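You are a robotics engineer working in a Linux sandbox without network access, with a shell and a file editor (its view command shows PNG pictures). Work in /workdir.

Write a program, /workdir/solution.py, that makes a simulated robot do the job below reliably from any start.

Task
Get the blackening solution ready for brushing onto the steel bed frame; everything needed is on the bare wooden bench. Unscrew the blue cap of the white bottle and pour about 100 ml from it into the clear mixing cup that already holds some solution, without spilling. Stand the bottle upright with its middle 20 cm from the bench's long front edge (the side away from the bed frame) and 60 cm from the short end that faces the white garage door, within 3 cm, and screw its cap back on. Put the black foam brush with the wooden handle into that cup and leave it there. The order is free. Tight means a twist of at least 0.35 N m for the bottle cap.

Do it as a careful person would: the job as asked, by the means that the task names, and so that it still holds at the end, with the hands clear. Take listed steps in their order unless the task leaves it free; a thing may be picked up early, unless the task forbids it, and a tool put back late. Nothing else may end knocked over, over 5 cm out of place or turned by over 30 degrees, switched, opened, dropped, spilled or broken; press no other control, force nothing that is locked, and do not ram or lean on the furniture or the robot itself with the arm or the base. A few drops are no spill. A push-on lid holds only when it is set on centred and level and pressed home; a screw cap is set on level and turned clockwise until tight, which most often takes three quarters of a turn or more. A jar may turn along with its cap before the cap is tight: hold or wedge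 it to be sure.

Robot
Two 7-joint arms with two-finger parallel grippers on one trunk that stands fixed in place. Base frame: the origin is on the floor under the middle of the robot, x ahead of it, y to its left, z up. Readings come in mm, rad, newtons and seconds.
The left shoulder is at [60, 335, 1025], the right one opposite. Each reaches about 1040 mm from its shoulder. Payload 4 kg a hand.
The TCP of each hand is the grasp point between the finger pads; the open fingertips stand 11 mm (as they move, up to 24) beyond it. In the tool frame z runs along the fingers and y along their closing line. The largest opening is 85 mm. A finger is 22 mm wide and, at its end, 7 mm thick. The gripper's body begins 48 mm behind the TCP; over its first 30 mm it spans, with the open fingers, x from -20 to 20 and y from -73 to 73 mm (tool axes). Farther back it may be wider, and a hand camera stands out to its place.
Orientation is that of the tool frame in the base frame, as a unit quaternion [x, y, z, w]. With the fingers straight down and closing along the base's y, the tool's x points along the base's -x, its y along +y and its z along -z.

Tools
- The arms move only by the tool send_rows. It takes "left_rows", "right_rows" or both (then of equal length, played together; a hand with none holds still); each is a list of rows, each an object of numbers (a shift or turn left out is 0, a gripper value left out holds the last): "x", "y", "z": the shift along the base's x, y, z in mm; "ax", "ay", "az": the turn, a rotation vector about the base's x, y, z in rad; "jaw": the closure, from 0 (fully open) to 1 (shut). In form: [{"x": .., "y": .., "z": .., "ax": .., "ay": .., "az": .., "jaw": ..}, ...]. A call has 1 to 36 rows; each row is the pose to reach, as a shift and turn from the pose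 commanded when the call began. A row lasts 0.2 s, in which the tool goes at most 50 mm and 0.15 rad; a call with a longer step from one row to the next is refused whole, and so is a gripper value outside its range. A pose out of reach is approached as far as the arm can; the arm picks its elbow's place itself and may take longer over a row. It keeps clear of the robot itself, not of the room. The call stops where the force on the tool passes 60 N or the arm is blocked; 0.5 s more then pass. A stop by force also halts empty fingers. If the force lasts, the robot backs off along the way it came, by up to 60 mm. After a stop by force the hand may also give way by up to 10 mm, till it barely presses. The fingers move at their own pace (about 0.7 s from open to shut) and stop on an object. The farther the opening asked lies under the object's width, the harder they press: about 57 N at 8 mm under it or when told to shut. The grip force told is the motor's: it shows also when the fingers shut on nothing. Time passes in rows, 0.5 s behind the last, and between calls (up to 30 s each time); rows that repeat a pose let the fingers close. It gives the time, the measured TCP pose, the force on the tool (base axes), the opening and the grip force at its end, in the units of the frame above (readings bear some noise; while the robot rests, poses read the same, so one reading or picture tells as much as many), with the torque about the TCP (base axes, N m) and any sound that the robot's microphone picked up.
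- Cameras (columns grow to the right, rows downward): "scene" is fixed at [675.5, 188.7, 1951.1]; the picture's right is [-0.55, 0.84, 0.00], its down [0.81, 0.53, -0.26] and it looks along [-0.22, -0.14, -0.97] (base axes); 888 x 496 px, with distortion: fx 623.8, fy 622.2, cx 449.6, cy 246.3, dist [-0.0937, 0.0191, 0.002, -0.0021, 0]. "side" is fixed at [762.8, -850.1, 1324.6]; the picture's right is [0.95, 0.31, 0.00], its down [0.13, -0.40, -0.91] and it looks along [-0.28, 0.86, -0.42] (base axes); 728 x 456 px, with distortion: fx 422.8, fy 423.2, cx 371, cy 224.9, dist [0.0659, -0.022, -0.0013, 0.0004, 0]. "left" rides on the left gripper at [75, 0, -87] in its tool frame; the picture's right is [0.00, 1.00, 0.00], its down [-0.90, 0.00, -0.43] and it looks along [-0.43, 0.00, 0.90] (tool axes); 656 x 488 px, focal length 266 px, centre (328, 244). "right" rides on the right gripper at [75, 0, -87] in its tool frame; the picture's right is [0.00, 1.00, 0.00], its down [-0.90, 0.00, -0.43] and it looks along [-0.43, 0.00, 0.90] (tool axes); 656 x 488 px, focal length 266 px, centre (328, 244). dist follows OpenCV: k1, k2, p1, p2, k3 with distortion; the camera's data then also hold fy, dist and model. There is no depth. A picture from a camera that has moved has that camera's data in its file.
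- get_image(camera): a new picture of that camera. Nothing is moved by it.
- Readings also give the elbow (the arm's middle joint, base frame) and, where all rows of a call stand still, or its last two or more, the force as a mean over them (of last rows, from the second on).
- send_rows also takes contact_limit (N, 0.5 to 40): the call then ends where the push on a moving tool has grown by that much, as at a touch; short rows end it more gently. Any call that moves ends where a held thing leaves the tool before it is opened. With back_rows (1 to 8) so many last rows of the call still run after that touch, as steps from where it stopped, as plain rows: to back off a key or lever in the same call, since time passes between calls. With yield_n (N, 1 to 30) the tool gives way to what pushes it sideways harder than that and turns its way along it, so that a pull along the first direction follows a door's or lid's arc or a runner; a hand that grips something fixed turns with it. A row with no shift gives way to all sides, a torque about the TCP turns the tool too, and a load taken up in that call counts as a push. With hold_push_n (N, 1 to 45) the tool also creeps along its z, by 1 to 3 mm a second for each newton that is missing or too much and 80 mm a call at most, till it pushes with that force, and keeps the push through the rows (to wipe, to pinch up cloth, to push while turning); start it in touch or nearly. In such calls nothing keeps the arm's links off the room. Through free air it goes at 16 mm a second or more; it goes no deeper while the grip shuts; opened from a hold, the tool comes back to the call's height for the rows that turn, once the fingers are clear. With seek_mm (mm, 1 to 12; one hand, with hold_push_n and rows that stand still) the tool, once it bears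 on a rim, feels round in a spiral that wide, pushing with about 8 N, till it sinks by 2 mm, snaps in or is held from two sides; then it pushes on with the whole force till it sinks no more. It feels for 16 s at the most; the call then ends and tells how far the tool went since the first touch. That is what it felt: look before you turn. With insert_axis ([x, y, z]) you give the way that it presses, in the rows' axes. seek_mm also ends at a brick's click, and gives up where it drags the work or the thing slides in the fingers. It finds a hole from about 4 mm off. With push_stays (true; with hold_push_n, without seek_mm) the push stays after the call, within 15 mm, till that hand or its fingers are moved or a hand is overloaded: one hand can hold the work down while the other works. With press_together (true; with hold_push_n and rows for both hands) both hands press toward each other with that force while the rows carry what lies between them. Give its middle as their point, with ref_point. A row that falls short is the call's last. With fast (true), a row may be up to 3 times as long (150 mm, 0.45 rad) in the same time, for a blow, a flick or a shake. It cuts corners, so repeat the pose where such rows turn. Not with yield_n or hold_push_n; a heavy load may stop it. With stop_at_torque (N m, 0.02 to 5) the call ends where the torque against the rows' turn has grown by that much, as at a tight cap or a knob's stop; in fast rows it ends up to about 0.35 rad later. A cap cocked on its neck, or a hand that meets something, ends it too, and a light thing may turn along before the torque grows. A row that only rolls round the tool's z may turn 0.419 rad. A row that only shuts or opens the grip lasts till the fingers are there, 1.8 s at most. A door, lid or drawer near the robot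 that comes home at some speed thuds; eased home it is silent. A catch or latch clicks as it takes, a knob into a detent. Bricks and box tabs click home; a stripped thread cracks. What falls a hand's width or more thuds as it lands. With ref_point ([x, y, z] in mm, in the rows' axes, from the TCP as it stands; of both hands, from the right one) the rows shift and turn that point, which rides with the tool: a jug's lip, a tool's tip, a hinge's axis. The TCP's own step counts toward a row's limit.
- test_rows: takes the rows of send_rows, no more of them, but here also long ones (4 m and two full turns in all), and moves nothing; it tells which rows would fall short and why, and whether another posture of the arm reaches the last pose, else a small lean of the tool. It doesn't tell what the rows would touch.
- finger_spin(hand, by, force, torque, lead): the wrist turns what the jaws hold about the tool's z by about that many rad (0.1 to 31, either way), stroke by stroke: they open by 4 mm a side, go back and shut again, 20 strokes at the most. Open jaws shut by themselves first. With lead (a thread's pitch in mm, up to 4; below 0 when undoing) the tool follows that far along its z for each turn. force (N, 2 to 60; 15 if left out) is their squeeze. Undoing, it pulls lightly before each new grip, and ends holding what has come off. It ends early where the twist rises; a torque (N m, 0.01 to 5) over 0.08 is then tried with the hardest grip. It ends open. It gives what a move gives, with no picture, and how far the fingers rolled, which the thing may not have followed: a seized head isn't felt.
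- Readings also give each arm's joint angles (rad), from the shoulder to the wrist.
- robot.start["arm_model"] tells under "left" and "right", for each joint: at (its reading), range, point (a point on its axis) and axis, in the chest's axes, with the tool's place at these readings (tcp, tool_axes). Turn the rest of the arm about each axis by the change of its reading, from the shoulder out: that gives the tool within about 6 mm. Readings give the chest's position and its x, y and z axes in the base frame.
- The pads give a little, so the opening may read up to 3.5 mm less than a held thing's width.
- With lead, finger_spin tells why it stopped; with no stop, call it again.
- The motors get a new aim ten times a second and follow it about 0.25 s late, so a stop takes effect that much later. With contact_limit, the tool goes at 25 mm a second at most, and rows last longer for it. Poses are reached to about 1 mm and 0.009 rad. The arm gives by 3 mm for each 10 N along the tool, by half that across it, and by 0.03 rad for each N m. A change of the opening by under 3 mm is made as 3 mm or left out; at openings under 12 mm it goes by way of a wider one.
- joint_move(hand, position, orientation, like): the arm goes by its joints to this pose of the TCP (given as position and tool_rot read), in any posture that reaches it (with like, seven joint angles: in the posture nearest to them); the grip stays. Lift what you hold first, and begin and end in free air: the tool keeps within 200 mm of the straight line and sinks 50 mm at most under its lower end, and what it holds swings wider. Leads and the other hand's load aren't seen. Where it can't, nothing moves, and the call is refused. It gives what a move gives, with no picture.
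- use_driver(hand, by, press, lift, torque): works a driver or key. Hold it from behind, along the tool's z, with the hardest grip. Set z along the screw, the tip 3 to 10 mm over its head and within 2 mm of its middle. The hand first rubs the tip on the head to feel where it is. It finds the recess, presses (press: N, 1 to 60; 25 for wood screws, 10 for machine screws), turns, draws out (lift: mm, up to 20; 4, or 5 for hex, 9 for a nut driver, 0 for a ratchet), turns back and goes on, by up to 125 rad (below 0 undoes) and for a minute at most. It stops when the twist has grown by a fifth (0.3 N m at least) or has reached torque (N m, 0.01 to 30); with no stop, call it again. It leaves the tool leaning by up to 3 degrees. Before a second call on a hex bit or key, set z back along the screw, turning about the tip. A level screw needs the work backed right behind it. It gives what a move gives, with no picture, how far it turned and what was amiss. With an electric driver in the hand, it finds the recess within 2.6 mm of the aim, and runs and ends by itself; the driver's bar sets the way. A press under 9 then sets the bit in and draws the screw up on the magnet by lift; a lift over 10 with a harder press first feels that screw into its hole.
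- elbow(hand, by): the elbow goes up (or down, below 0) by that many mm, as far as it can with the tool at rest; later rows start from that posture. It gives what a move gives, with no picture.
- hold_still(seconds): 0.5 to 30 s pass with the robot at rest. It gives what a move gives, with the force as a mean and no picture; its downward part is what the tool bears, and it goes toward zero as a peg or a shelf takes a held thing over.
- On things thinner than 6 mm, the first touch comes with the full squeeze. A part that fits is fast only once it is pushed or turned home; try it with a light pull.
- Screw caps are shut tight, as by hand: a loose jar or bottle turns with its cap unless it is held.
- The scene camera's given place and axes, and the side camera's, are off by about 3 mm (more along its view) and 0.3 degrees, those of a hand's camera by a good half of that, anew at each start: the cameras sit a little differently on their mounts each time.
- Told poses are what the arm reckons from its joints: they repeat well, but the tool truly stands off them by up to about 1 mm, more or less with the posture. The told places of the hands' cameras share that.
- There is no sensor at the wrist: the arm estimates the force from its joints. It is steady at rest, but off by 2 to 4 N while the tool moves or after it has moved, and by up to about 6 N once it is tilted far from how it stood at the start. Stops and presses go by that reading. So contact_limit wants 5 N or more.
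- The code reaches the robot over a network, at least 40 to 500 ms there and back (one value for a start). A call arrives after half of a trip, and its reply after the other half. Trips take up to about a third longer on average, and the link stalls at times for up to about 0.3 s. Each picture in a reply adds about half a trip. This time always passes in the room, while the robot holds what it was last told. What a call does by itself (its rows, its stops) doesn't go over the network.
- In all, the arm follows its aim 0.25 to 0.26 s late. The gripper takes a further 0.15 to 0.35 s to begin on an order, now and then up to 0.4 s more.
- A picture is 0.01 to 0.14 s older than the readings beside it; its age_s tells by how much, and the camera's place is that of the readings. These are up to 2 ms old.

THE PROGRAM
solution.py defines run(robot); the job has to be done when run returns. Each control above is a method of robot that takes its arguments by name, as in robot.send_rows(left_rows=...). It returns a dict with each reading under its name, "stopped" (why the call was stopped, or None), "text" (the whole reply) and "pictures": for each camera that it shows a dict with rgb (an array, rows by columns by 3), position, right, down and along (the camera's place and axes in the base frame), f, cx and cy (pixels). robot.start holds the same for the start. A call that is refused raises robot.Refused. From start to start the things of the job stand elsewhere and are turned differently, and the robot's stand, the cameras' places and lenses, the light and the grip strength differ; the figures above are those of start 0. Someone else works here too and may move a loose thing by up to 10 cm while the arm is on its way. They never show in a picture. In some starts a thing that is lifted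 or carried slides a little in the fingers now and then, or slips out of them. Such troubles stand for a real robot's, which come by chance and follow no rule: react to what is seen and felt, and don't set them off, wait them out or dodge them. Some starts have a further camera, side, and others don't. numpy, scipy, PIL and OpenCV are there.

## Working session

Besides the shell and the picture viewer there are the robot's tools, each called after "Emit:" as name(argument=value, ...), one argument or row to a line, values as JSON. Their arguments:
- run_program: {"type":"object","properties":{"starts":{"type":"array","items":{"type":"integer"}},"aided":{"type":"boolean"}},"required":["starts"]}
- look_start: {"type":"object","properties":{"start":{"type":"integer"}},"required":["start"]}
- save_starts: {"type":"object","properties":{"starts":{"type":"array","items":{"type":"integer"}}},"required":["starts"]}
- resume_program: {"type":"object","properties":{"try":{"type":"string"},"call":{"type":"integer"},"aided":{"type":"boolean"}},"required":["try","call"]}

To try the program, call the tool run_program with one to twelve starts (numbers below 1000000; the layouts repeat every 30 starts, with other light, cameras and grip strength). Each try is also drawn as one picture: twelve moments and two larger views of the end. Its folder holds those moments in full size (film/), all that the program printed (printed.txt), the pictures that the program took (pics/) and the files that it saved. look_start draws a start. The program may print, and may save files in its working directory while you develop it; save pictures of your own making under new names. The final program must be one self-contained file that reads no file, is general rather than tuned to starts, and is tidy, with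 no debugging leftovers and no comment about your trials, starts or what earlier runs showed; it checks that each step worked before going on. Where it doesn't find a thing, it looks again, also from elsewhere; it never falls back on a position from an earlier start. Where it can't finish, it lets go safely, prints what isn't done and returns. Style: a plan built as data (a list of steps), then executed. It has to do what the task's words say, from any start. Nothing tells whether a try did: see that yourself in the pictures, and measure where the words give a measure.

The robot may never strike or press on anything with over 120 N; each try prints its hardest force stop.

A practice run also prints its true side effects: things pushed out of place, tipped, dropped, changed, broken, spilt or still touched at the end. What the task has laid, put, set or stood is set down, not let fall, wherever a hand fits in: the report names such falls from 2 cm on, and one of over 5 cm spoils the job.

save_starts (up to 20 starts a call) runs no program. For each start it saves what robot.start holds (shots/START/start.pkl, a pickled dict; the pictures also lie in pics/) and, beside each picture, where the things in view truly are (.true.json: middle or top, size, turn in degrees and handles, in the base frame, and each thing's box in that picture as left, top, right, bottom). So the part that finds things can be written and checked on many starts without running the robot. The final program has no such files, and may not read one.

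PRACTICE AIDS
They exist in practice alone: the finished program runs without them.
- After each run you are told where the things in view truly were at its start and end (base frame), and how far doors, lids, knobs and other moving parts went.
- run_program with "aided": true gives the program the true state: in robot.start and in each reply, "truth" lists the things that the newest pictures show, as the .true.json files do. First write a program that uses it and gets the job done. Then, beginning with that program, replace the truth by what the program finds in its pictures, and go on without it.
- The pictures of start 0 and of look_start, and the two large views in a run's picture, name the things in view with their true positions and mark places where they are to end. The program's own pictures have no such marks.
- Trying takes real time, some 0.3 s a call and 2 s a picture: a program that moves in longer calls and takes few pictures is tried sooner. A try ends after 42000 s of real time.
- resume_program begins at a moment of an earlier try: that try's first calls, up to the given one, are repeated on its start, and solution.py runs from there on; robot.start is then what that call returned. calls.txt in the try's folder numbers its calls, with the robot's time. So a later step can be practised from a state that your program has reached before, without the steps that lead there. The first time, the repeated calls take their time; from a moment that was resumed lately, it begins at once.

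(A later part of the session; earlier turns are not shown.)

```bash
            p, R = grip.tool(*lying(pose))
            hand.travel(p + 50 * UP, R)
            hand.go(p + 16 * UP, R, step=15)
            hand.touch(p, force=8)
            self.release_brush()
            self.room.brush = pose
            hand.go(hand.p - BRUSH_STAND_OFF * R[:, 2], step=20)
            hand.park()

    def check_cup(self):
        """Makes sure that the scene camera shows the cup nowhere else, and no bare wood in its place."""
        cup, view = self.room.cup, self.update()
        note("bare at cup %.2f" % view.share(view.wood, rings([(20, 15), (20, 28)], on_bench(cup))))  #dbg
        if self.room.cup is not cup or view.share(view.wood, rings([(20, 15), (20, 28)], on_bench(cup))) > 0.5:
            raise Trouble("the cup has been moved")

    def dip_brush(self):
        room = self.room
        self.locate("cup")
        if self.brush_hold is None:
            stopover = self.take_brush()
            if stopover is not None:
                self.lay_brush(stopover)
                self.take_brush()
        hand, grip, _ = self.brush_hold
        cost, yaw, lean = (value[0] for value in plan_dip(hand, grip[None]))
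        note("dip", hand.name, cost, yaw, lean)  #dbg
        if not np.isfinite(cost):
            self.lay_brush()
            raise Trouble("this grip won't get the brush into the cup")
        hand.travel(*dip_poses(grip, room.cup, yaw, lean, HIGH_CARRY))
        self.check_cup()
        hand.view()  #dbg
        if hand.touch(dip_poses(grip, room.cup, yaw, lean, 70)[0], force=7, step=5):
            raise Trouble("the brush has met something over the cup")
        self.check_cup()
        met = hand.touch(dip_poses(grip, room.cup, yaw, lean, 0)[0], force=7, step=4)
        note("dipped", met, hand.p - dip_poses(grip, room.cup, yaw, lean, 0)[0], hand.width)  #dbg
        if met and norm(hand.p - dip_poses(grip, room.cup, yaw, lean, 0)[0]) > 35:
            raise Trouble("the brush has not gone down into the cup")
        self.release_brush()
        room.dipped = True
        hand.go(backing_away(hand.p, hand.R), step=15)
        hand.view()  #dbg
        hand.park()
        view = self.update()
        note("dipped score %.2f" % dipped_score(view, room.cup))  #dbg
        room.brush = self.spot("brush", view)
        if room.brush is not None:
            room.dipped = False
            raise Trouble("the brush lies on the bench")

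    # ------------------------------------------------------------ at the end, and after a trouble

    def look_over(self):
        """Makes sure that the bottle has stayed in its place."""
        goal = self.room.bench.point(GOAL_FROM_FRONT, GOAL_FROM_END)
        if self.grip is not None or norm(self.locate("bottle") - goal) > 22:
            self.place_bottle()

    def recover(self):
        """Notes what the hands have lost, and frees them."""
        left, right = self.hands
        left.view(); right.view(); self.overview()  #dbg
        if self.grip is not None and not self.holds_bottle():
            self.grip, left.load = None, NO_BALLS
            left.grip(FULL_OPENING)
            left.follow([left.p - 90 * left.R[:, 2] * (1, 1, 0.3)], left.R, step=20)
        if right.load is CAP_BALLS and not self.holds_cap():
            right.load = NO_BALLS
        if self.brush_hold is not None and not self.holds_brush(self.brush_hold[0]):
            self.brush_hold[0].load, self.brush_hold = NO_BALLS, None
        for hand in self.hands:
            if not len(hand.load) and hand.width < CAP_OPENING - 5:
                hand.grip(CAP_OPENING)

    def let_go(self):
        """Sets down whatever the hands hold, and takes them out of the way."""
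        for part in (self.lay_cap, self.lay_brush, self.right.park, self.stand_bottle_aside, self.left.park):
            try:
                part()
            except Trouble as trouble:
                print(f"Letting go: {trouble}.")
                self.recover()


Step = namedtuple("Step", "what do needs", defaults=(None,))
PLAN = [
    Step("find the bench and the things on it", Job.survey),
    Step("unscrew the cap", Job.uncap, needs=Job.survey),
    Step("pour 100 ml into the cup", Job.pour, needs=Job.uncap),
    Step("screw the cap back on", Job.recap, needs=Job.uncap),
    Step("stand the bottle in its place", Job.place_bottle, needs=Job.survey),
    Step("put the brush into the cup", Job.dip_brush, needs=Job.survey),
    Step("see that the bottle has stayed in its place", Job.look_over, needs=Job.place_bottle),
]


def attempt(job, step):
    """Does the step, beginning it again after a trouble. Tells whether it is done; if not, the hands have let go."""
    for _ in range(ATTEMPTS):
        try:
            note("t %.0f" % job.link.readings["clock"], "=====", step.what)  #dbg
            step.do(job)
            return True
        except Trouble as trouble:
            print(f"Trying to {step.what}: {trouble}.")
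            note("TROUBLE", trouble)  #dbg
            job.recover()
    job.let_go()
    return False


def run(robot):
    job, done = Job(robot), [None]
    for step in PLAN:
        if step.needs in done and attempt(job, step):
            done.append(step.do)
    print(f"Poured about {job.poured:.0f} ml.")
    for step in PLAN:
        if step.do not in done:
            print(f"Not done: {step.what}.")
    note("t %.0f" % job.link.readings["clock"], "END poured %.0f" % job.poured)  #dbg
E
../src/build.sh
```

```text
1951 solution.py
```

```bash
cd /workdir && wc -l src/*.py solution.py && cat src/a_head.py && cat src/b_arm.py
```

```text
   124 src/a_head.py
   138 src/b_arm.py
   180 src/c_view.py
   299 src/d_find.py
   217 src/e_hand.py
   315 src/f_plan.py
   678 src/g_job.py
  1951 solution.py
  3902 total
"""Gets the blackening solution ready: uncap the bottle, pour 100 ml, cap it, stand it in its place, put the brush in.

The left hand holds the bottle from the side. The right hand works the cap, watches the level in the cup with its
camera while the left one pours, and handles the brush. Lengths are in mm and angles in rad, in the base frame.
"""
from collections import namedtuple

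import cv2
import numpy as np
from scipy import ndimage
from scipy.spatial.transform import Rotation

# What is asked.
POUR_ML = 100.0
GOAL_FROM_FRONT, GOAL_FROM_END = 200.0, 600.0
CAP_TWIST = 0.55

# The things. Outlines are (height, radius).
BENCH_TOP = 800.0
BOTTLE = np.array([(0, 36), (114, 36), (138, 27.5), (151, 13.4), (168, 13.4)])
BOTTLE_RADIUS, NECK_TOP, NECK_RADIUS = 36.0, 168.0, 13.4
CAP_TOP, CAP_HEIGHT, CAP_RADIUS = 171.0, 16.0, 16.5
CUP = np.array([(0, 38.5), (60, 43.5), (118, 49.0)])
RIM_HEIGHT, RIM_RADIUS = 123.0, 52.0
BRUSH_LENGTH, FOAM_LENGTH, FOAM_WIDTH, FOAM_HEIGHT, HANDLE_RADIUS = 175.0, 65.0, 50.0, 16.0, 5.5

UP = np.array([0.0, 0.0, 1.0])
rad = np.radians


np.set_printoptions(precision=2, suppress=True, linewidth=170)  #dbg
def note(*a): print(*a, file=NOTES, flush=True)  #dbg
NOTES = open("notes.txt", "w")  #dbg
class Trouble(Exception):
    """A step did not work."""


class Refusal(Trouble):
    """The robot has not taken a call."""


# ---------------------------------------------------------------- geometry

def norm(v):
    return np.linalg.norm(v, axis=-1)


def heading(yaw):
    yaw = np.asarray(yaw, float)
    return np.stack([np.cos(yaw), np.sin(yaw), np.zeros_like(yaw)], -1)


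def wrap(angle):
    return (angle + np.pi) % (2 * np.pi) - np.pi


def turn(axis, angle):
    """Rotation matrices about unit axes; both arguments broadcast."""
    v = np.asarray(axis, float) * np.asarray(angle, float)[..., None]
    return Rotation.from_rotvec(v.reshape(-1, 3)).as_matrix().reshape(v.shape + (3,))


def turn_vector(R):
    return Rotation.from_matrix(R.reshape(-1, 3, 3)).as_rotvec().reshape(R.shape[:-1])


def apply(R, v):
    return (R @ np.asarray(v, float)[..., None])[..., 0]


def tool_axes(yaw, pitch, roll=0.0):
    """The tool pointing toward yaw, pitch below level; unrolled, its camera is on top."""
    return turn(UP, yaw) @ turn((0, 1, 0), np.pi / 2 + np.asarray(pitch)) @ turn(UP, np.pi + np.asarray(roll))


def on_bench(xy, height=0.0):
    xy = np.asarray(xy, float)[..., :2]
    return np.concatenate([xy, np.zeros_like(xy[..., :1])], -1) + (BENCH_TOP + np.asarray(height))[..., None] * UP


def grid(*axes):
    """All combinations of the values, one flat array for each axis."""
    return [a.ravel() for a in np.meshgrid(*axes, indexing="ij")]


def place_balls(balls, p, R):
    """Balls (x, y, z, radius) of a body, with that body at the poses p, R."""
    centres = p[..., None, :] + balls[:, :3] @ np.swapaxes(R, -1, -2)
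    return np.concatenate([centres, np.broadcast_to(balls[:, 3:], centres.shape[:-1] + (1,))], -1)


def rings(outline, foot, axes=np.eye(3)):
    """Points round a body with this outline."""
    circle = heading(rad(np.arange(0, 360, 22.5)))
    return foot + np.vstack([height * UP + radius * circle for height, radius in outline]) @ axes.T


def finger_reach(opening):
    """How far the fingertips stand beyond the TCP."""
    return np.sqrt(57.15 ** 2 - (opening / 2 - 5.2) ** 2) - 32.3


def hand_balls(opening, fingers=True):
    """The hand and wrist as balls in the tool frame."""
    half, tip = opening / 2, finger_reach(opening)
    balls = [(0, 0, -70, 26), (0, 0, -104, 40), (0, 0, -140, 43), (80, 0, -101, 22), (-46, 0, -101, 24),
             (0, 0, -185, 48), (0, 0, -230, 48), (0, 0, -270, 50), (0, 0, -310, 58)]
    for s in (-1, 1):
        balls += [(64, 26 * s, -153, 24), (0, (half + 15) * s, tip - 56, 21), (0, (38 + 0.4 * half) * s, -76, 22)]
        if fingers:
            balls += [(0, (half + 4) * s, tip - 9, 12), (0, (half + 6) * s, tip - 29, 13)]
    return np.array(balls, float)


def hand_blocks(opening):
    """The parts of the hand that its own camera sees, as convex bodies in the tool frame."""
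    half, tip = opening / 2, finger_reach(opening)
    blocks = [[(20, -45, -52), (20, 45, -52), (38, -45, -76), (38, 45, -76)]]
    for s in (-1, 1):
        blocks += [[(12, s * (half - 1), tip + 1), (12, s * (half + 8), tip + 1),
                    (12, s * (half - 1), tip - 38), (12, s * (half + 15), tip - 38)],
                   [(15, s * (half - 1), tip - 38), (15, s * (half + 30), tip - 44), (15, s * (half + 60), -76),
                    (20, s * (half - 2), tip - 50), (20, s * 8, -76)]]
    return [np.vstack([block, np.multiply(block, (-1, 1, 1))]) for block in blocks]


class Arm:
    """One arm's kinematics, from the model that the robot tells."""

    def __init__(self, start, name):
        model = start["arm_model"][name]
        axes, chest = np.array(start["chest axes"]), np.array(start["chest position"])
        self.zero = np.array(model["at"])
        self.limit = np.array(model["range"])[:, 1]
        self.points = np.array(model["point"]) @ axes + chest
        self.axes = np.array(model["axis"]) @ axes
        self.axes /= norm(self.axes)[:, None]
        self.tcp = np.array(model["tcp"]) @ axes + chest
        self.tool = Rotation.from_matrix((np.array(model["tool_axes"]) @ axes).T).as_matrix()
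        self.shoulder = np.append(self.points[0, :2], self.points[1, 2])
        links = np.diff([self.points[1], self.points[3], self.points[5], self.tcp], axis=0)
        self.lengths = norm(links)
        mast = [(-50, 0, z, 60) for z in range(850, 1700, 100)]
        self.stand = np.array(mast + [(self.shoulder[0], side * self.shoulder[1], z, 60) for side in (-1, 1) for z in (820, 900)])
        self.sense = np.ones(7)
        self.sense[::2] = np.sign(np.sum(self.axes[::2] * np.vstack([UP, links]), 1))

    def forward(self, q):
        """TCP, tool axes and elbow at these joint angles."""
        R, shift = np.eye(3), np.zeros(3)
        for j in range(7):
            point = apply(R, self.points[j]) + shift
            if j == 3:
                elbow = point
            R = R @ turn(self.axes[j], q[..., j] - self.zero[j])
            shift = point - apply(R, self.points[j])
        return apply(R, self.tcp) + shift, R @ self.tool, elbow

    def solve(self, p, R):
        """Joint angles with the elbow up, the elbow, and the ease: how far (mm) the pose is from any limit."""
        upper, fore, tool = self.lengths
        span = p - tool * R[..., 2] - self.shoulder
        length = norm(span)
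        q1 = np.arctan2(span[..., 1], span[..., 0])
        q4 = np.arccos(np.clip((length ** 2 - upper ** 2 - fore ** 2) / (2 * upper * fore), -1, 1))
        q2 = np.arctan2(norm(span[..., :2]), span[..., 2]) - np.arctan2(fore * np.sin(q4), upper + fore * np.cos(q4))
        M = np.swapaxes(turn(UP, q1) @ turn((0, 1, 0), q2 + q4), -1, -2) @ R @ turn(UP, np.pi)
        level = 1 - 2 * R[..., 2, 2] ** 2
        bend = np.where(M[..., 0, 2] < 0.9 * level * np.abs(M[..., 1, 2]), -1.0, 1.0)
        q5 = np.arctan2(bend * M[..., 1, 2], bend * M[..., 0, 2])
        q6 = bend * np.arccos(np.clip(M[..., 2, 2], -1, 1))
        q7 = np.arctan2(bend * M[..., 2, 1], -bend * M[..., 2, 0])
        q = np.stack([q1, q2, np.zeros_like(q1), q4, q5, q6, q7], -1) * self.sense
        elbow = self.shoulder + upper * (np.sin(q2)[..., None] * heading(q1) + np.cos(q2)[..., None] * UP)
        ease = np.minimum(1.5 * (upper + fore - length), 150 * (self.limit - np.abs(q)).min(-1))
        return q, elbow, ease

    def balls(self, p, R, elbow, hand):
        """The hand's balls at these poses, with the forearm and the upper arm."""
        wrist = p - self.lengths[2] * R[..., 2]
        share = np.array([0.25, 0.5, 0.75, 1.0])[:, None]
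        centres = np.concatenate([wrist[..., None, :] + share * (elbow - wrist)[..., None, :],
                                  elbow[..., None, :] + 0.8 * share * (self.shoulder - elbow)[..., None, :]], -2)
        links = np.concatenate([centres, np.full(centres.shape[:-1] + (1,), 60.0)], -1)
        return np.concatenate([place_balls(hand, p, R), links], -2)


class Bench:
    """The bench top: its front corner on the garage door's side, and the direction away from its front edge."""

    def __init__(self, corner, yaw):
        self.corner, self.yaw = np.asarray(corner, float), yaw
        self.axes = np.array([heading(yaw)[:2], heading(yaw - np.pi / 2)[:2]])

    def point(self, from_front, from_end):
        return self.corner + np.stack([from_front, from_end], -1) @ self.axes

    def measure(self, xy):
        """Distances from the front edge and from the end."""
        return (np.asarray(xy)[..., :2] - self.corner) @ self.axes.T


class Room:
    """What the arms have to keep clear of: the bench, the clutter on it and the things of the job."""
    CELL, FIRST, SHAPE = 10.0, np.array([-100.0, -200.0, 0.0]), (75, 170, 50)

    def __init__(self, bench):
        self.bench = bench
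        self.heights, self.distance = np.zeros(self.SHAPE[:2]), np.full(self.SHAPE, 1000.0)
        self.bottle = self.cup = self.brush = self.cap = None
        self.dipped = False

    def set_clutter(self, heights):
        """Low heights count as flat, since a flat thing hides as much wood as a low tent over it would."""
        self.heights = heights
        likely = np.interp(heights, (0, 20, 90, 180, 240), (0, 15, 20, 180, 240))
        free = np.arange(self.SHAPE[2]) * self.CELL >= likely[..., None]
        if not free.all():
            self.distance = ndimage.distance_transform_edt(free) * self.CELL - self.CELL / 2

    def cells(self):
        """The bench points that the clutter's heights belong to."""
        index = np.indices(self.SHAPE[:2]) * self.CELL
        return self.bench.point(index[0] + self.FIRST[0], index[1] + self.FIRST[1])

    def posts(self, skip):
        """The things of the job as upright cylinders (x, y, radius, height)."""
        posts = []
        if self.bottle is not None and "bottle" not in skip:
            posts += [(*self.bottle, BOTTLE_RADIUS, 140), (*self.bottle, CAP_RADIUS, CAP_TOP)]
        if self.cup is not None and "cup" not in skip:
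            posts += [(*self.cup, RIM_RADIUS + 2, RIM_HEIGHT + 2)]
            if self.dipped:
                posts += [(*self.cup, RIM_RADIUS + 25, BRUSH_LENGTH + 15)]
        if self.cap is not None and "cap" not in skip:
            posts += [(*self.cap, CAP_RADIUS, CAP_HEIGHT)]
        if self.brush is not None and "brush" not in skip:
            for along, radius in ((-78, 10), (-58, 10), (-38, 10), (-18, 10), (2, 10), (42, 31), (68, 31)):
                posts += [(*(self.brush[:2] + along * heading(self.brush[2])[:2]), radius, FOAM_HEIGHT)]
        return posts

    def clearance(self, balls, skip=()):
        """The least gap between each set of balls and the room, leaving out what skip names."""
        flat, height = self.bench.measure(balls), balls[..., 2] - BENCH_TOP
        index = (np.concatenate([flat, height[..., None]], -1) - self.FIRST) / self.CELL
        gap = ndimage.map_coordinates(self.distance, np.moveaxis(index, -1, 0), order=1, mode="nearest")
        if "bench" not in skip:
            gap = np.minimum(gap, height)
        for x, y, radius, top in self.posts(skip):
            side, above = norm(balls[..., :2] - (x, y)) - radius, height - top
            outside = np.hypot(np.maximum(side, 0), np.maximum(above, 0))
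            gap = np.minimum(gap, outside + np.minimum(np.maximum(side, above), 0))
        return (gap - balls[..., 3]).min(-1)


def gap_between(balls, others):
    """The least gap between each set of balls and one other set."""
    x, y, z, radius = np.ascontiguousarray(np.moveaxis(balls, -1, 0), np.float32)
    gap = np.full(x.shape, np.inf, np.float32)
    for ox, oy, oz, other_radius in np.asarray(others, np.float32):
        np.minimum(gap, np.sqrt((x - ox) ** 2 + (y - oy) ** 2 + (z - oz) ** 2) - other_radius, out=gap)
    return (gap - radius).min(-1)
```

```bash
cd /workdir && cat src/c_view.py
```

```text
# ---------------------------------------------------------------- seeing

CLIPPED = 249


def ramp(value, low, high):
    return np.clip((value - low) / (high - low), 0, 1)


class View:
    """One picture with its camera, leaving out what the convex bodies in_front hide.

    Colours are scaled so that the bench's wood always looks the same.
    """
    WOOD = np.array([205.0, 176.0, 134.0])

    def __init__(self, picture, in_front=()):
        self.origin = np.array(picture["position"], float)
        self.axes = np.array([picture["right"], picture["down"], picture["along"]], float)
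        self.focal = np.array([picture["f"], picture.get("fy", picture["f"])], float)
        self.centre = np.array([picture["cx"], picture["cy"]], float) - 0.5
        self.lens = np.array(picture.get("dist", np.zeros(5)), float)
        rgb = cv2.GaussianBlur(np.asarray(picture["rgb"], np.float32), (0, 0), 0.7)
        self.size = np.array(rgb.shape[1::-1])
        clipped = rgb.max(2) > CLIPPED
        rgb = rgb * self.balance(rgb)
        self.light = light = rgb.mean(2)
        self.warmth = warmth = (rgb[..., 0] - rgb[..., 2]) / (rgb.sum(2) + 30)
        self.wood = np.maximum(ramp(warmth, 0.085, 0.11) * ramp(warmth, 0.21, 0.18) * ramp(light, 100, 130), clipped)
        self.white = ramp(warmth, 0.105, 0.08) * ramp(warmth, -0.02, 0.005) * ramp(light, 90, 135)
        self.blue = ramp(warmth, 0.005, -0.035)
        self.cool = ramp(warmth, 0.09, 0.05) * ramp(light, 200, 170)
        self.dark = ramp(light, 100, 75) * ramp(warmth, -0.05, -0.02)
        self.tone = np.log(light + 15)
        self.slopes = np.dstack([cv2.Sobel(channel, cv2.CV_32F, dx, 1 - dx, scale=1 / 8)
                                 for dx in (1, 0) for channel in (self.tone, 4 * cv2.GaussianBlur(warmth, (0, 0), 1))])
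        self.open = np.zeros(light.shape, np.float32)
        self.open[1:-1, 1:-1] = 1
        for points in in_front:
            pixels = self.project(points)
            pixels = pixels[pixels[:, 0] > -999]
            if len(pixels) > 2:
                cv2.fillConvexPoly(self.open, cv2.convexHull(np.round(pixels).astype(np.int32)), 0)

    def balance(self, rgb):
        """Channel gains, from the warmest of the pixels that look at bench height in front of the robot."""
        v, u = np.mgrid[0:self.size[1]:4, 0:self.size[0]:4].reshape(2, -1)
        rays = np.c_[(np.c_[u, v] - self.centre) / self.focal, np.ones(len(u))] @ self.axes
        hits = self.origin + rays * (BENCH_TOP - self.origin[2]) / np.minimum(rays[:, 2:], -1e-3)
        ahead = np.all((hits[:, :2] > (430, -800)) & (hits[:, :2] < (1300, 600)), 1)
        colours = rgb[v, u][ahead]
        if len(colours) < 100:
            return np.float32(1)
        colours = colours[colours[:, 0] >= 0.65 * np.percentile(colours[:, 0], 95)]
        if np.sum(colours.max(1) <= CLIPPED) >= 30:
            colours = colours[colours.max(1) <= CLIPPED]
        excess = colours[:, 0] - colours[:, 2]
        top = np.percentile(excess, 95)
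        return (self.WOOD / np.maximum(np.median(colours[excess >= top - 0.25 * abs(top)], 0), 40)).astype(np.float32)

    def project(self, points):
        """Pixels of points; those behind the camera or far outside its view come out as -1000."""
        c = (np.asarray(points) - self.origin) @ self.axes.T
        x, y = np.moveaxis(c[..., :2] / np.maximum(c[..., 2:], 1e-3), -1, 0)
        r2 = np.minimum(x * x + y * y, 9.0)
        k1, k2, p1, p2, k3 = self.lens
        gain = 1 + r2 * (k1 + r2 * (k2 + r2 * k3))
        bent = np.stack([x * gain + 2 * p1 * x * y + p2 * (r2 + 2 * x * x),
                         y * gain + 2 * p2 * x * y + p1 * (r2 + 2 * y * y)], -1)
        return np.where((r2 < 3.5)[..., None], bent * self.focal + self.centre, -1000.0)

    def inside(self, pixels):
        return self.at(self.open, pixels) > 0.99

    @staticmethod
    def at(image, pixels):
        """The image's values at the pixels, 0 outside it."""
        flat = np.asarray(pixels, np.float32).reshape(-1, 2)
        rows = np.concatenate([flat, np.zeros((1024 - len(flat) % 1024, 2), np.float32)]).reshape(-1, 1024, 2)
        values = cv2.remap(image, rows, None, cv2.INTER_LINEAR).reshape((-1,) + image.shape[2:])
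        return values[:len(flat)].reshape(pixels.shape[:-1] + image.shape[2:])

    def sample(self, image, points):
        return self.at(image, self.project(points))

    def grain(self, point):
        """The size of a pixel at that point."""
        return norm(point - self.origin) / self.focal[0]

    def across(self, points, along):
        """Pixels of points on a curve, and the unit normals of its image."""
        pixels = self.project(points)
        tangent = self.project(points + 0.5 * along) - pixels
        return pixels, tangent[..., ::-1] * (1, -1) / (norm(tangent)[..., None] + 1e-9)

    def contrast(self, pixels, normal):
        """How fast the colour changes at the pixels, along the normals."""
        slopes = self.at(self.slopes, pixels)
        return norm(slopes[..., :2] * normal[..., :1] + slopes[..., 2:] * normal[..., 1:])

    def edge(self, curve):
        """How well (0 to 1) the picture shows an edge along a curve, by the part of it that lies in view."""
        points, along, real = curve
        pixels, normal = self.across(points, along)
        strength = self.contrast(pixels, normal)
        return self.mean(strength / (strength + 0.05), real & self.inside(pixels))

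    def band(self, curve, half_width):
        """How well the picture shows edges on both sides of a curve."""
        points, along, real = curve
        pixels, normal = self.across(points, along)
        aside = normal * (half_width / self.grain(points))[..., None]
        strength = np.sqrt(self.contrast(pixels + aside, normal) * self.contrast(pixels - aside, normal))
        return self.mean(strength / (strength + 0.1), real & self.inside(pixels + aside) & self.inside(pixels - aside))

    def ridge(self, curve, half_width):
        """How well the picture shows a bright line along a curve."""
        points, along, real = curve
        pixels, normal = self.across(points, along)
        aside = normal * np.maximum(1.0 + half_width / self.grain(points), 2.0)[..., None]
        rise = self.at(self.tone, pixels) - (self.at(self.tone, pixels + aside) + self.at(self.tone, pixels - aside)) / 2
        return self.mean(rise / (np.abs(rise) + 0.15), real & self.inside(pixels + aside) & self.inside(pixels - aside))

    def share(self, image, points):
        """The mean of an image over the points that lie in view."""
        pixels = self.project(points)
        return self.mean(self.at(image, pixels), self.inside(pixels), 0.9)

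    @staticmethod
    def mean(values, valid, least=0.6):
        return (values * valid).sum(-1) / np.maximum(valid.sum(-1), least * valid.shape[-1])


class Round:
    """Round bodies (a foot point and an axis each) as a camera sees them; angle 0 faces the camera."""

    def __init__(self, view, foot, axis=UP):
        self.foot, self.axis = foot[..., None, :], np.broadcast_to(axis, foot.shape)[..., None, :]
        to_camera = view.origin - self.foot
        self.camera_height = np.sum(to_camera * self.axis, -1)
        flat = to_camera - self.camera_height[..., None] * self.axis
        self.camera_radius = norm(flat) + 1e-6
        self.front = flat / self.camera_radius[..., None]
        self.side = np.cross(self.axis, self.front)

    def spoke(self, angle):
        return np.cos(angle)[..., None] * self.front + np.sin(angle)[..., None] * self.side

    def points(self, height, radius, angle):
        height, radius = np.asarray(height, float), np.asarray(radius, float)
        return self.foot + height[..., None] * self.axis + radius[..., None] * self.spoke(angle)

    def hoop(self, height, radius, first=-180, last=180, count=24):
        """A curve round the body between two angles in degrees."""
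        angle = rad(first + (np.arange(count) + 0.5) * (last - first) / count)
        return self.points(height, radius, angle), self.spoke(angle + np.pi / 2), True

    def flanks(self, outline, heights):
        """The two curves along which the body stands out against what is behind it."""
        height, hand = grid(heights, (-1, 1))
        radius = np.interp(height, *outline.T)
        slope = (np.interp(height + 0.1, *outline.T) - radius) / 0.1
        cosine = (radius - slope * (height - self.camera_height)) / self.camera_radius
        angle = hand * np.arccos(np.clip(cosine, -1, 1))
        return self.points(height, radius, angle), self.axis + slope[:, None] * self.spoke(angle), np.abs(cosine) < 0.95


def best_of(score, poses):
    values = np.concatenate([score(poses[i:i + 4000]) for i in range(0, len(poses), 4000)])
    return poses[np.argmax(values)], values.max()


def polish(score, pose, steps, rounds=4):
    """Climbs to the best score near a pose on ever finer grids."""
    pattern = np.stack(grid(*[np.linspace(-1, 1, 7)] * len(pose)), -1)
    for k in range(rounds):
        pose, value = best_of(score, pose + pattern * np.asarray(steps) * 0.45 ** k)
    return pose, value
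```

```bash
cd /workdir && cat src/d_find.py
```

```text
def most_agreeing(values, width):
    """Which of the values lie in the fullest window of that width."""
    order = np.sort(values)
    first = order[np.argmax(np.searchsorted(order, order + width) - np.arange(len(order)))]
    return (values >= first) & (values <= first + width)


def find_bench(views):
    """The bench by its front edge and its left end, or None where the views don't show both."""
    step = 3.0
    cells = np.stack(np.meshgrid(np.arange(250, 1100, step), np.arange(-1000, 1100, step), indexing="ij"), -1)
    fronts, ends = [np.zeros((0, 2))], [np.zeros((0, 2))]
    for view in views:
        pixels = view.project(on_bench(cells))
        seen = view.inside(pixels)
        parts, count = ndimage.label(ndimage.binary_opening(view.at(view.wood, pixels) > 0.5, iterations=3))
        if count == 0:
            continue
        top = parts == 1 + np.argmax(np.bincount(parts.ravel())[1:])
        j = np.flatnonzero(top.any(0))
        i = top.argmax(0)[j]
        fronts.append(cells[i, j][(i > 4) & seen[i - 4, j]] - (step / 2, 0))
        i = np.flatnonzero(top.any(1))
        j = top.shape[1] - 1 - top[:, ::-1].argmax(1)[i]
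        ends.append(cells[i, j][seen[i, np.minimum(j + 6, top.shape[1] - 1)]] + (0, step / 2))
    fronts, ends = np.vstack(fronts), np.vstack(ends)
    if len(fronts) < 150 or len(ends) < 30:
        return None
    yaw = max(rad(np.arange(-25, 25, 0.25)), key=lambda a: most_agreeing(fronts @ heading(a)[:2], 12).sum())
    fronts = fronts[most_agreeing(fronts @ heading(yaw)[:2], 16)]
    yaw = -np.arctan(np.polyfit(fronts[:, 1], fronts[:, 0], 1)[0])
    back, left = heading(yaw)[:2], heading(yaw + np.pi / 2)[:2]
    front = np.mean(fronts @ back)
    ends = ends[(ends @ back < front + 300) & (ends @ left > np.percentile(fronts @ left, 99) - 30)] @ left
    if len(ends) < 25 or most_agreeing(ends, 16).sum() < 25:
        return None
    return Bench(front * back + ends[most_agreeing(ends, 16)].mean() * left, yaw)


def find_clutter(views, room):
    """How high other things than those of the job may stand on each bench cell; the first view is from above."""
    cells = room.cells()
    bare = np.any([view.sample(view.wood, on_bench(cells)) >= 0.5 for view in views], 0)
    hull = cv2.convexHull(np.argwhere(ndimage.binary_opening(bare, iterations=2))[:, ::-1].astype(np.int32))
    covered = ndimage.binary_erosion(cv2.fillConvexPoly(np.zeros(bare.shape, np.uint8), hull, 1))
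    covered &= np.all(room.bench.measure(cells) > 15, -1)
    eye = views[0].origin
    for x, y, radius, top in room.posts(()):
        for height in np.linspace(0, top, 6):
            behind = eye[:2] + ((x, y) - eye[:2]) * (eye[2] - BENCH_TOP) / (eye[2] - BENCH_TOP - height)
            covered &= norm(cells - behind) > 1.15 * radius + 12
    return carve(views, room, 240.0 * covered)


def carve(views, room, heights):
    """The heights, cut down to where one of the views sees bare wood through them."""
    cells, carved, covered = room.cells(), np.zeros(heights.shape), heights > 0
    for level in np.arange(0, heights.max(), 20.0):
        for view in views:
            covered[covered] = view.sample(view.wood, on_bench(cells[covered], level)) < 0.5
        covered = ndimage.binary_opening(covered & (heights > level), np.ones((2, 2)))
        carved[covered] = level + 20
    return carved


CAP = np.array([(0, CAP_RADIUS), (CAP_HEIGHT, CAP_RADIUS)])
HANDLE = np.array([(0, HANDLE_RADIUS), (BRUSH_LENGTH, HANDLE_RADIUS)])


def cap_score(view, foot, axis=UP):
    """How well the blue cap fits, with the middle of its lower edge at each foot."""
    cap = Round(view, foot, axis)
    from_above = ramp(np.abs(cap.camera_height - CAP_HEIGHT / 2) / cap.camera_radius, 0.3, 0.8)[..., 0]
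    angle = rad(np.arange(-150, 181, 30.0))
    blue = (from_above * view.share(view.blue, cap.points(CAP_HEIGHT, 11, angle))
            + (1 - from_above) * view.share(view.blue, cap.points(8, CAP_RADIUS, angle / 3.5)))
    edges = (2 * view.edge(cap.hoop(CAP_HEIGHT, CAP_RADIUS, 100, 260, 12)) * from_above
             + 2 * view.edge(cap.flanks(CAP, np.arange(2.0, 15, 3))) * (1 - from_above)
             + view.edge(cap.hoop(0, CAP_RADIUS, -75, 75, 12)))
    return (0.25 + 0.75 * blue) * edges / 3


def body_score(view, foot, axis=UP, lowest=10):
    """How well the bottle's white body fits, with the middle of its bottom at each foot."""
    body = Round(view, foot, axis)
    height, angle = grid((128, 136, 143), rad(np.arange(-60, 61, 30.0)))
    from_above = ramp((body.camera_height - 120) / body.camera_radius, 1.5, 3)[..., 0]
    angle = angle * (1 + from_above[..., None])
    white = view.share(view.white, body.points(height, np.interp(height, *BOTTLE.T), angle))
    edges = (view.edge(body.hoop(120, BOTTLE_RADIUS, 70, 290, 16)) * from_above
             + view.edge(body.flanks(BOTTLE, np.linspace(lowest, 153, 18))) * (1 - from_above))
    return (0.2 + 0.8 * white ** 2) * edges


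def held_score(view, foot, axis):
    """How well the bottle's shoulder and top fit, with or without the cap, for the camera of the hand that holds it."""
    body = Round(view, foot, axis)
    neck = (view.edge(body.hoop(NECK_TOP, NECK_RADIUS - 0.5)) + view.edge(body.flanks(BOTTLE, np.linspace(154, 166, 5)))) / 2
    top = np.maximum(neck, cap_score(view, foot + (CAP_TOP - CAP_HEIGHT) * axis, axis))
    return 0.65 * view.edge(body.flanks(BOTTLE, np.linspace(100, 153, 26))) + 0.35 * top


def wears_cap(view, foot, axis):
    """Whether the top of the bottle's neck is much darker than its shoulder."""
    body, angles = Round(view, foot, axis), rad(np.arange(-30, 31, 10.0))
    neck, shoulder = (view.sample(view.light, body.points(height, np.interp(height, *BOTTLE.T), angles)).mean()
                      for height in (NECK_TOP - 4, 140))
    return neck < 0.55 * shoulder


def mouth_score(view, xy):
    """How well the standing bottle's open mouth fits each place, seen from above."""
    neck = Round(view, on_bench(xy))
    dark = view.share(view.dark, neck.points(NECK_TOP, 0.6 * NECK_RADIUS, rad(np.arange(0, 360, 30.0))))
    return (0.25 + 0.75 * dark) * view.edge(neck.hoop(NECK_TOP, NECK_RADIUS - 1.2))


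def top_score(view, xy):
    """How well the cap on the standing bottle fits each place."""
    return cap_score(view, on_bench(xy, CAP_TOP - CAP_HEIGHT))


def loose_cap_score(view, xy):
    return cap_score(view, on_bench(xy))


def bottle_score(view, xy):
    return np.sqrt(body_score(view, on_bench(xy)) * top_score(view, xy))


def open_bottle_score(view, xy):
    from_above = view.origin[2] > BENCH_TOP + NECK_TOP + 80
    body = body_score(view, on_bench(xy))
    return np.sqrt(body * mouth_score(view, xy)) if from_above else body


def cup_score(view, xy):
    cup = Round(view, on_bench(xy))
    height, angle = grid((40, 70, 100), rad(np.arange(-40, 41, 20.0)))
    inside = cup.points(height, 0.8 * np.interp(height, *CUP.T), angle)
    cool = view.share(view.cool, inside)
    from_side = ramp(cup.camera_radius / cup.camera_height, 0.5, 1.2)[..., 0]
    rim = view.ridge(cup.hoop(RIM_HEIGHT, RIM_RADIUS, count=36), 3.0)
    wall = view.edge(cup.flanks(CUP, np.arange(10.0, 115, 8))) + 0.5 * view.edge(cup.hoop(0, CUP[0, 1], -60, 60, 10))
    return (0.25 + 0.75 * cool) * (rim * (1 - 0.6 * from_side) + 0.5 * wall * from_side)


def rim_score(view, xy):
    """How well the cup fits each place, for a camera that looks into it from nearby."""
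    cup = Round(view, on_bench(xy))
    height, angle = grid((60, 80, 100), rad(np.arange(140, 221, 20.0)))
    wall = 1 - view.share(view.wood, cup.points(height, np.interp(height, *CUP.T), angle))
    rim = cup.hoop(RIM_HEIGHT, RIM_RADIUS, count=36)
    return wall * (0.7 * view.band(rim, 2.0) + 0.35 * view.ridge(rim, 3.0)
                   + 0.2 * view.edge(cup.flanks(CUP, np.arange(10.0, 60, 5))))


def foam_score(view, xy):
    """How much a dark patch of the foam's size stands alone on the wood at each place."""
    ring = heading(rad(np.arange(0, 360, 30.0)))
    centre = on_bench(xy, FOAM_HEIGHT / 2)[..., None, :]
    return view.share(view.dark, centre + np.vstack([3 * ring[::3], 19 * ring])) * view.share(view.wood, centre + 56 * ring)


class Lying:
    """Lying brushes, each as (x, y, direction of the foam), x and y being its middle."""
    TIP, ROOT, HALF = BRUSH_LENGTH / 2, BRUSH_LENGTH / 2 - FOAM_LENGTH, FOAM_WIDTH / 2

    def __init__(self, poses):
        self.middle = poses[..., None, :2]
        self.along, self.aside = heading(poses[..., 2:]), heading(poses[..., 2:] + np.pi / 2)

    def points(self, along, aside=(0,), height=FOAM_HEIGHT / 2):
        along, aside = grid(along, aside)
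        return on_bench(self.middle, height) + along[:, None] * self.along + aside[:, None] * self.aside

    def lengthwise(self, *place):
        return self.points(*place), self.along, True

    def crosswise(self, *place):
        return self.points(*place), self.aside, True


def brush_score(view, poses):
    """How well the whole brush fits each pose."""
    brush = Lying(poses)
    tip, root, half = brush.TIP, brush.ROOT, brush.HALF
    foam = np.linspace(root + 6, tip - 6, 5)
    dark = view.share(view.dark, brush.points(foam, np.linspace(5 - half, half - 5, 5), 12))
    sides = view.edge(brush.lengthwise(foam, (-half, half), 10))
    ends = view.edge(brush.crosswise((root, tip), (5 - half, 13 - half, half - 13, half - 5)))
    axis = brush.lengthwise(np.linspace(6 - tip, root - 8, 12))
    handle = view.ridge(axis, 1.3 * HANDLE_RADIUS) * view.share(view.wood, axis[0])
    return dark ** 2 * (0.25 * sides + 0.15 * ends + 0.8 * handle)


def handle_score(view, poses):
    """How well the handle with its free end fits each pose, for a camera close by."""
    brush = Lying(poses)
    last, rest, beyond = (view.band(brush.lengthwise(np.linspace(*stretch, 8) - brush.TIP), HANDLE_RADIUS)
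                          for stretch in ((2, 16), (22, 85), (-18, -4)))
    return np.sqrt(rest * np.maximum(last - 0.7 * beyond, 0))


def near_brush_score(view, poses):
    """How well the handle and the foam's root fit each pose, for a camera close by."""
    brush = Lying(poses)
    root, aside = brush.ROOT, (-20, -12, 12, 20)
    dark = view.share(view.dark, brush.points((root + 3, root + 9), aside, 12))
    bare = 1 - view.share(view.dark, brush.points((root - 14, root - 20), aside))
    sides = view.edge(brush.lengthwise((root + 4, root + 10), (-brush.HALF, brush.HALF), 12))
    end = view.edge(brush.crosswise((root,), aside, 1))
    return dark * bare * (0.15 * sides + 0.3 * end + handle_score(view, poses))


def dipped_score(view, cup):
    """How well the picture shows the brush's handle leaning out of the cup, whichever way."""
    yaw, lean = grid(rad(np.arange(0, 360, 3.0)), rad(np.arange(10, 46, 7.0)))
    along = (np.sin(lean)[:, None] * heading(yaw) + np.cos(lean)[:, None] * UP)[:, None]
    points = on_bench(cup, RIM_HEIGHT) + (RIM_RADIUS - 8) * heading(yaw)[:, None] + np.arange(-40, 1, 5.0)[:, None] * along
    return np.max(view.ridge((points, along, True), 1.3 * HANDLE_RADIUS) * view.share(view.wood, points))


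def places(room, near, radius, step):
    """A grid of bench points round a place, or over the front part of the bench where there is none."""
    if near is None:
        return room.bench.point(*grid(np.arange(0, 420, step), np.arange(0, 1400, step)))
    offsets = np.arange(-radius, radius + step, step)
    return np.stack(grid(offsets, offsets), -1) + near[:2]


def find_round(score, view, room, near=None, radius=0):
    """The best place for a round thing, and its score."""
    middle = room.bench.point(150, 600) if near is None else near
    step = np.clip(2.2 * view.grain(on_bench(middle, 100)), 1.0, 4.0)
    xy, _ = best_of(lambda p: score(view, p), places(room, near, radius, step))
    return polish(lambda p: score(view, p), xy, (2 * step, 2 * step))


def find_brush(view, room, near=None, radius=0):
    """The best pose for the brush, and its score."""
    spots = places(room, near, radius + BRUSH_LENGTH / 2, 5.0)
    values = foam_score(view, spots)
    step = np.clip(2.0 * view.grain(on_bench(spots[np.argmax(values)])), 1.5, 3.0)
    dx, dy, yaw = grid(np.arange(-9, 9.1, step), np.arange(-9, 9.1, step), rad(np.arange(0, 360, 3.0)))
    offsets = np.c_[np.c_[dx, dy] - (BRUSH_LENGTH - FOAM_LENGTH) / 2 * heading(yaw)[:, :2], yaw]
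    found = [] if near is None else [polish(lambda p: brush_score(view, p), near, (14, 14, 0.15), 5)]
    for _ in range(4):
        spot = spots[np.argmax(values)]
        pose, _ = best_of(lambda p: brush_score(view, p), np.append(spot, 0) + offsets)
        found.append(polish(lambda p: brush_score(view, p), pose, (4, 4, 0.06)))
        values[norm(spots - spot) < 35] = 0
        if values.max() < 0.2:
            break
    return max(found, key=lambda f: f[1])


def find_near(score, pose, *offsets):
    """The best pose on a grid of offsets from a pose, polished, and its score."""
    pose, _ = best_of(score, pose + np.stack(grid(*offsets), -1))
    return polish(score, pose, [1.2 * (axis[1] - axis[0]) for axis in offsets], 3)


def find_level(view, cup):
    """The height at which the liquid meets the cup's far wall, seen over the rim, and how clear (0 to 1) that is."""
    heights, angles = np.arange(8, 95, 0.25), rad(np.arange(100, 261, 2.5))
    wall = Round(view, on_bench(cup))
    points = wall.points(heights[:, None], np.interp(heights, *CUP.T)[:, None] - 1, angles)
    pixels, normal = view.across(points, wall.spoke(angles + np.pi / 2))
    share = (BENCH_TOP + RIM_HEIGHT - points[..., 2:]) / (view.origin[2] - points[..., 2:])
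    seen = view.inside(pixels) & (norm((points + share * (view.origin - points))[..., :2] - cup) < RIM_RADIUS - 7)
    strength = view.contrast(pixels, normal)
    profile = view.mean(strength / (strength + 0.15), seen, 0.2)
    k = np.argmax(profile)
    near = slice(max(k - 16, 0), k + 17)
    weights = np.maximum(profile[near] - 0.7 * profile[k], 1e-9)
    return np.sum(heights[near] * weights) / weights.sum(), profile[k] - np.median(profile)


def cup_volume(level):
    """The millilitres in the cup at that level."""
    heights = np.linspace(0, level, 50)
    return np.pi * np.mean(np.interp(heights, *CUP.T) ** 2) * level / 1000


def retained(tilt):
    """The millilitres that the bottle can hold at that tilt."""
    heights = np.arange(1.5, NECK_TOP, 1.0)
    radii = np.interp(heights, *BOTTLE.T) - 1
    chord = np.clip(((NECK_TOP - heights) / np.tan(tilt) - (NECK_RADIUS - 1)) / radii, -1, 1)
    return np.sum(radii ** 2 * (np.pi - np.arccos(chord) + chord * np.sqrt(1 - chord ** 2))) / 1000


def tilt_for(millilitres):
    """The tilt at which the bottle holds just so much."""
    tilts = rad(np.arange(112, 39, -1.0))
    return np.interp(millilitres, [retained(tilt) for tilt in tilts], tilts)
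```

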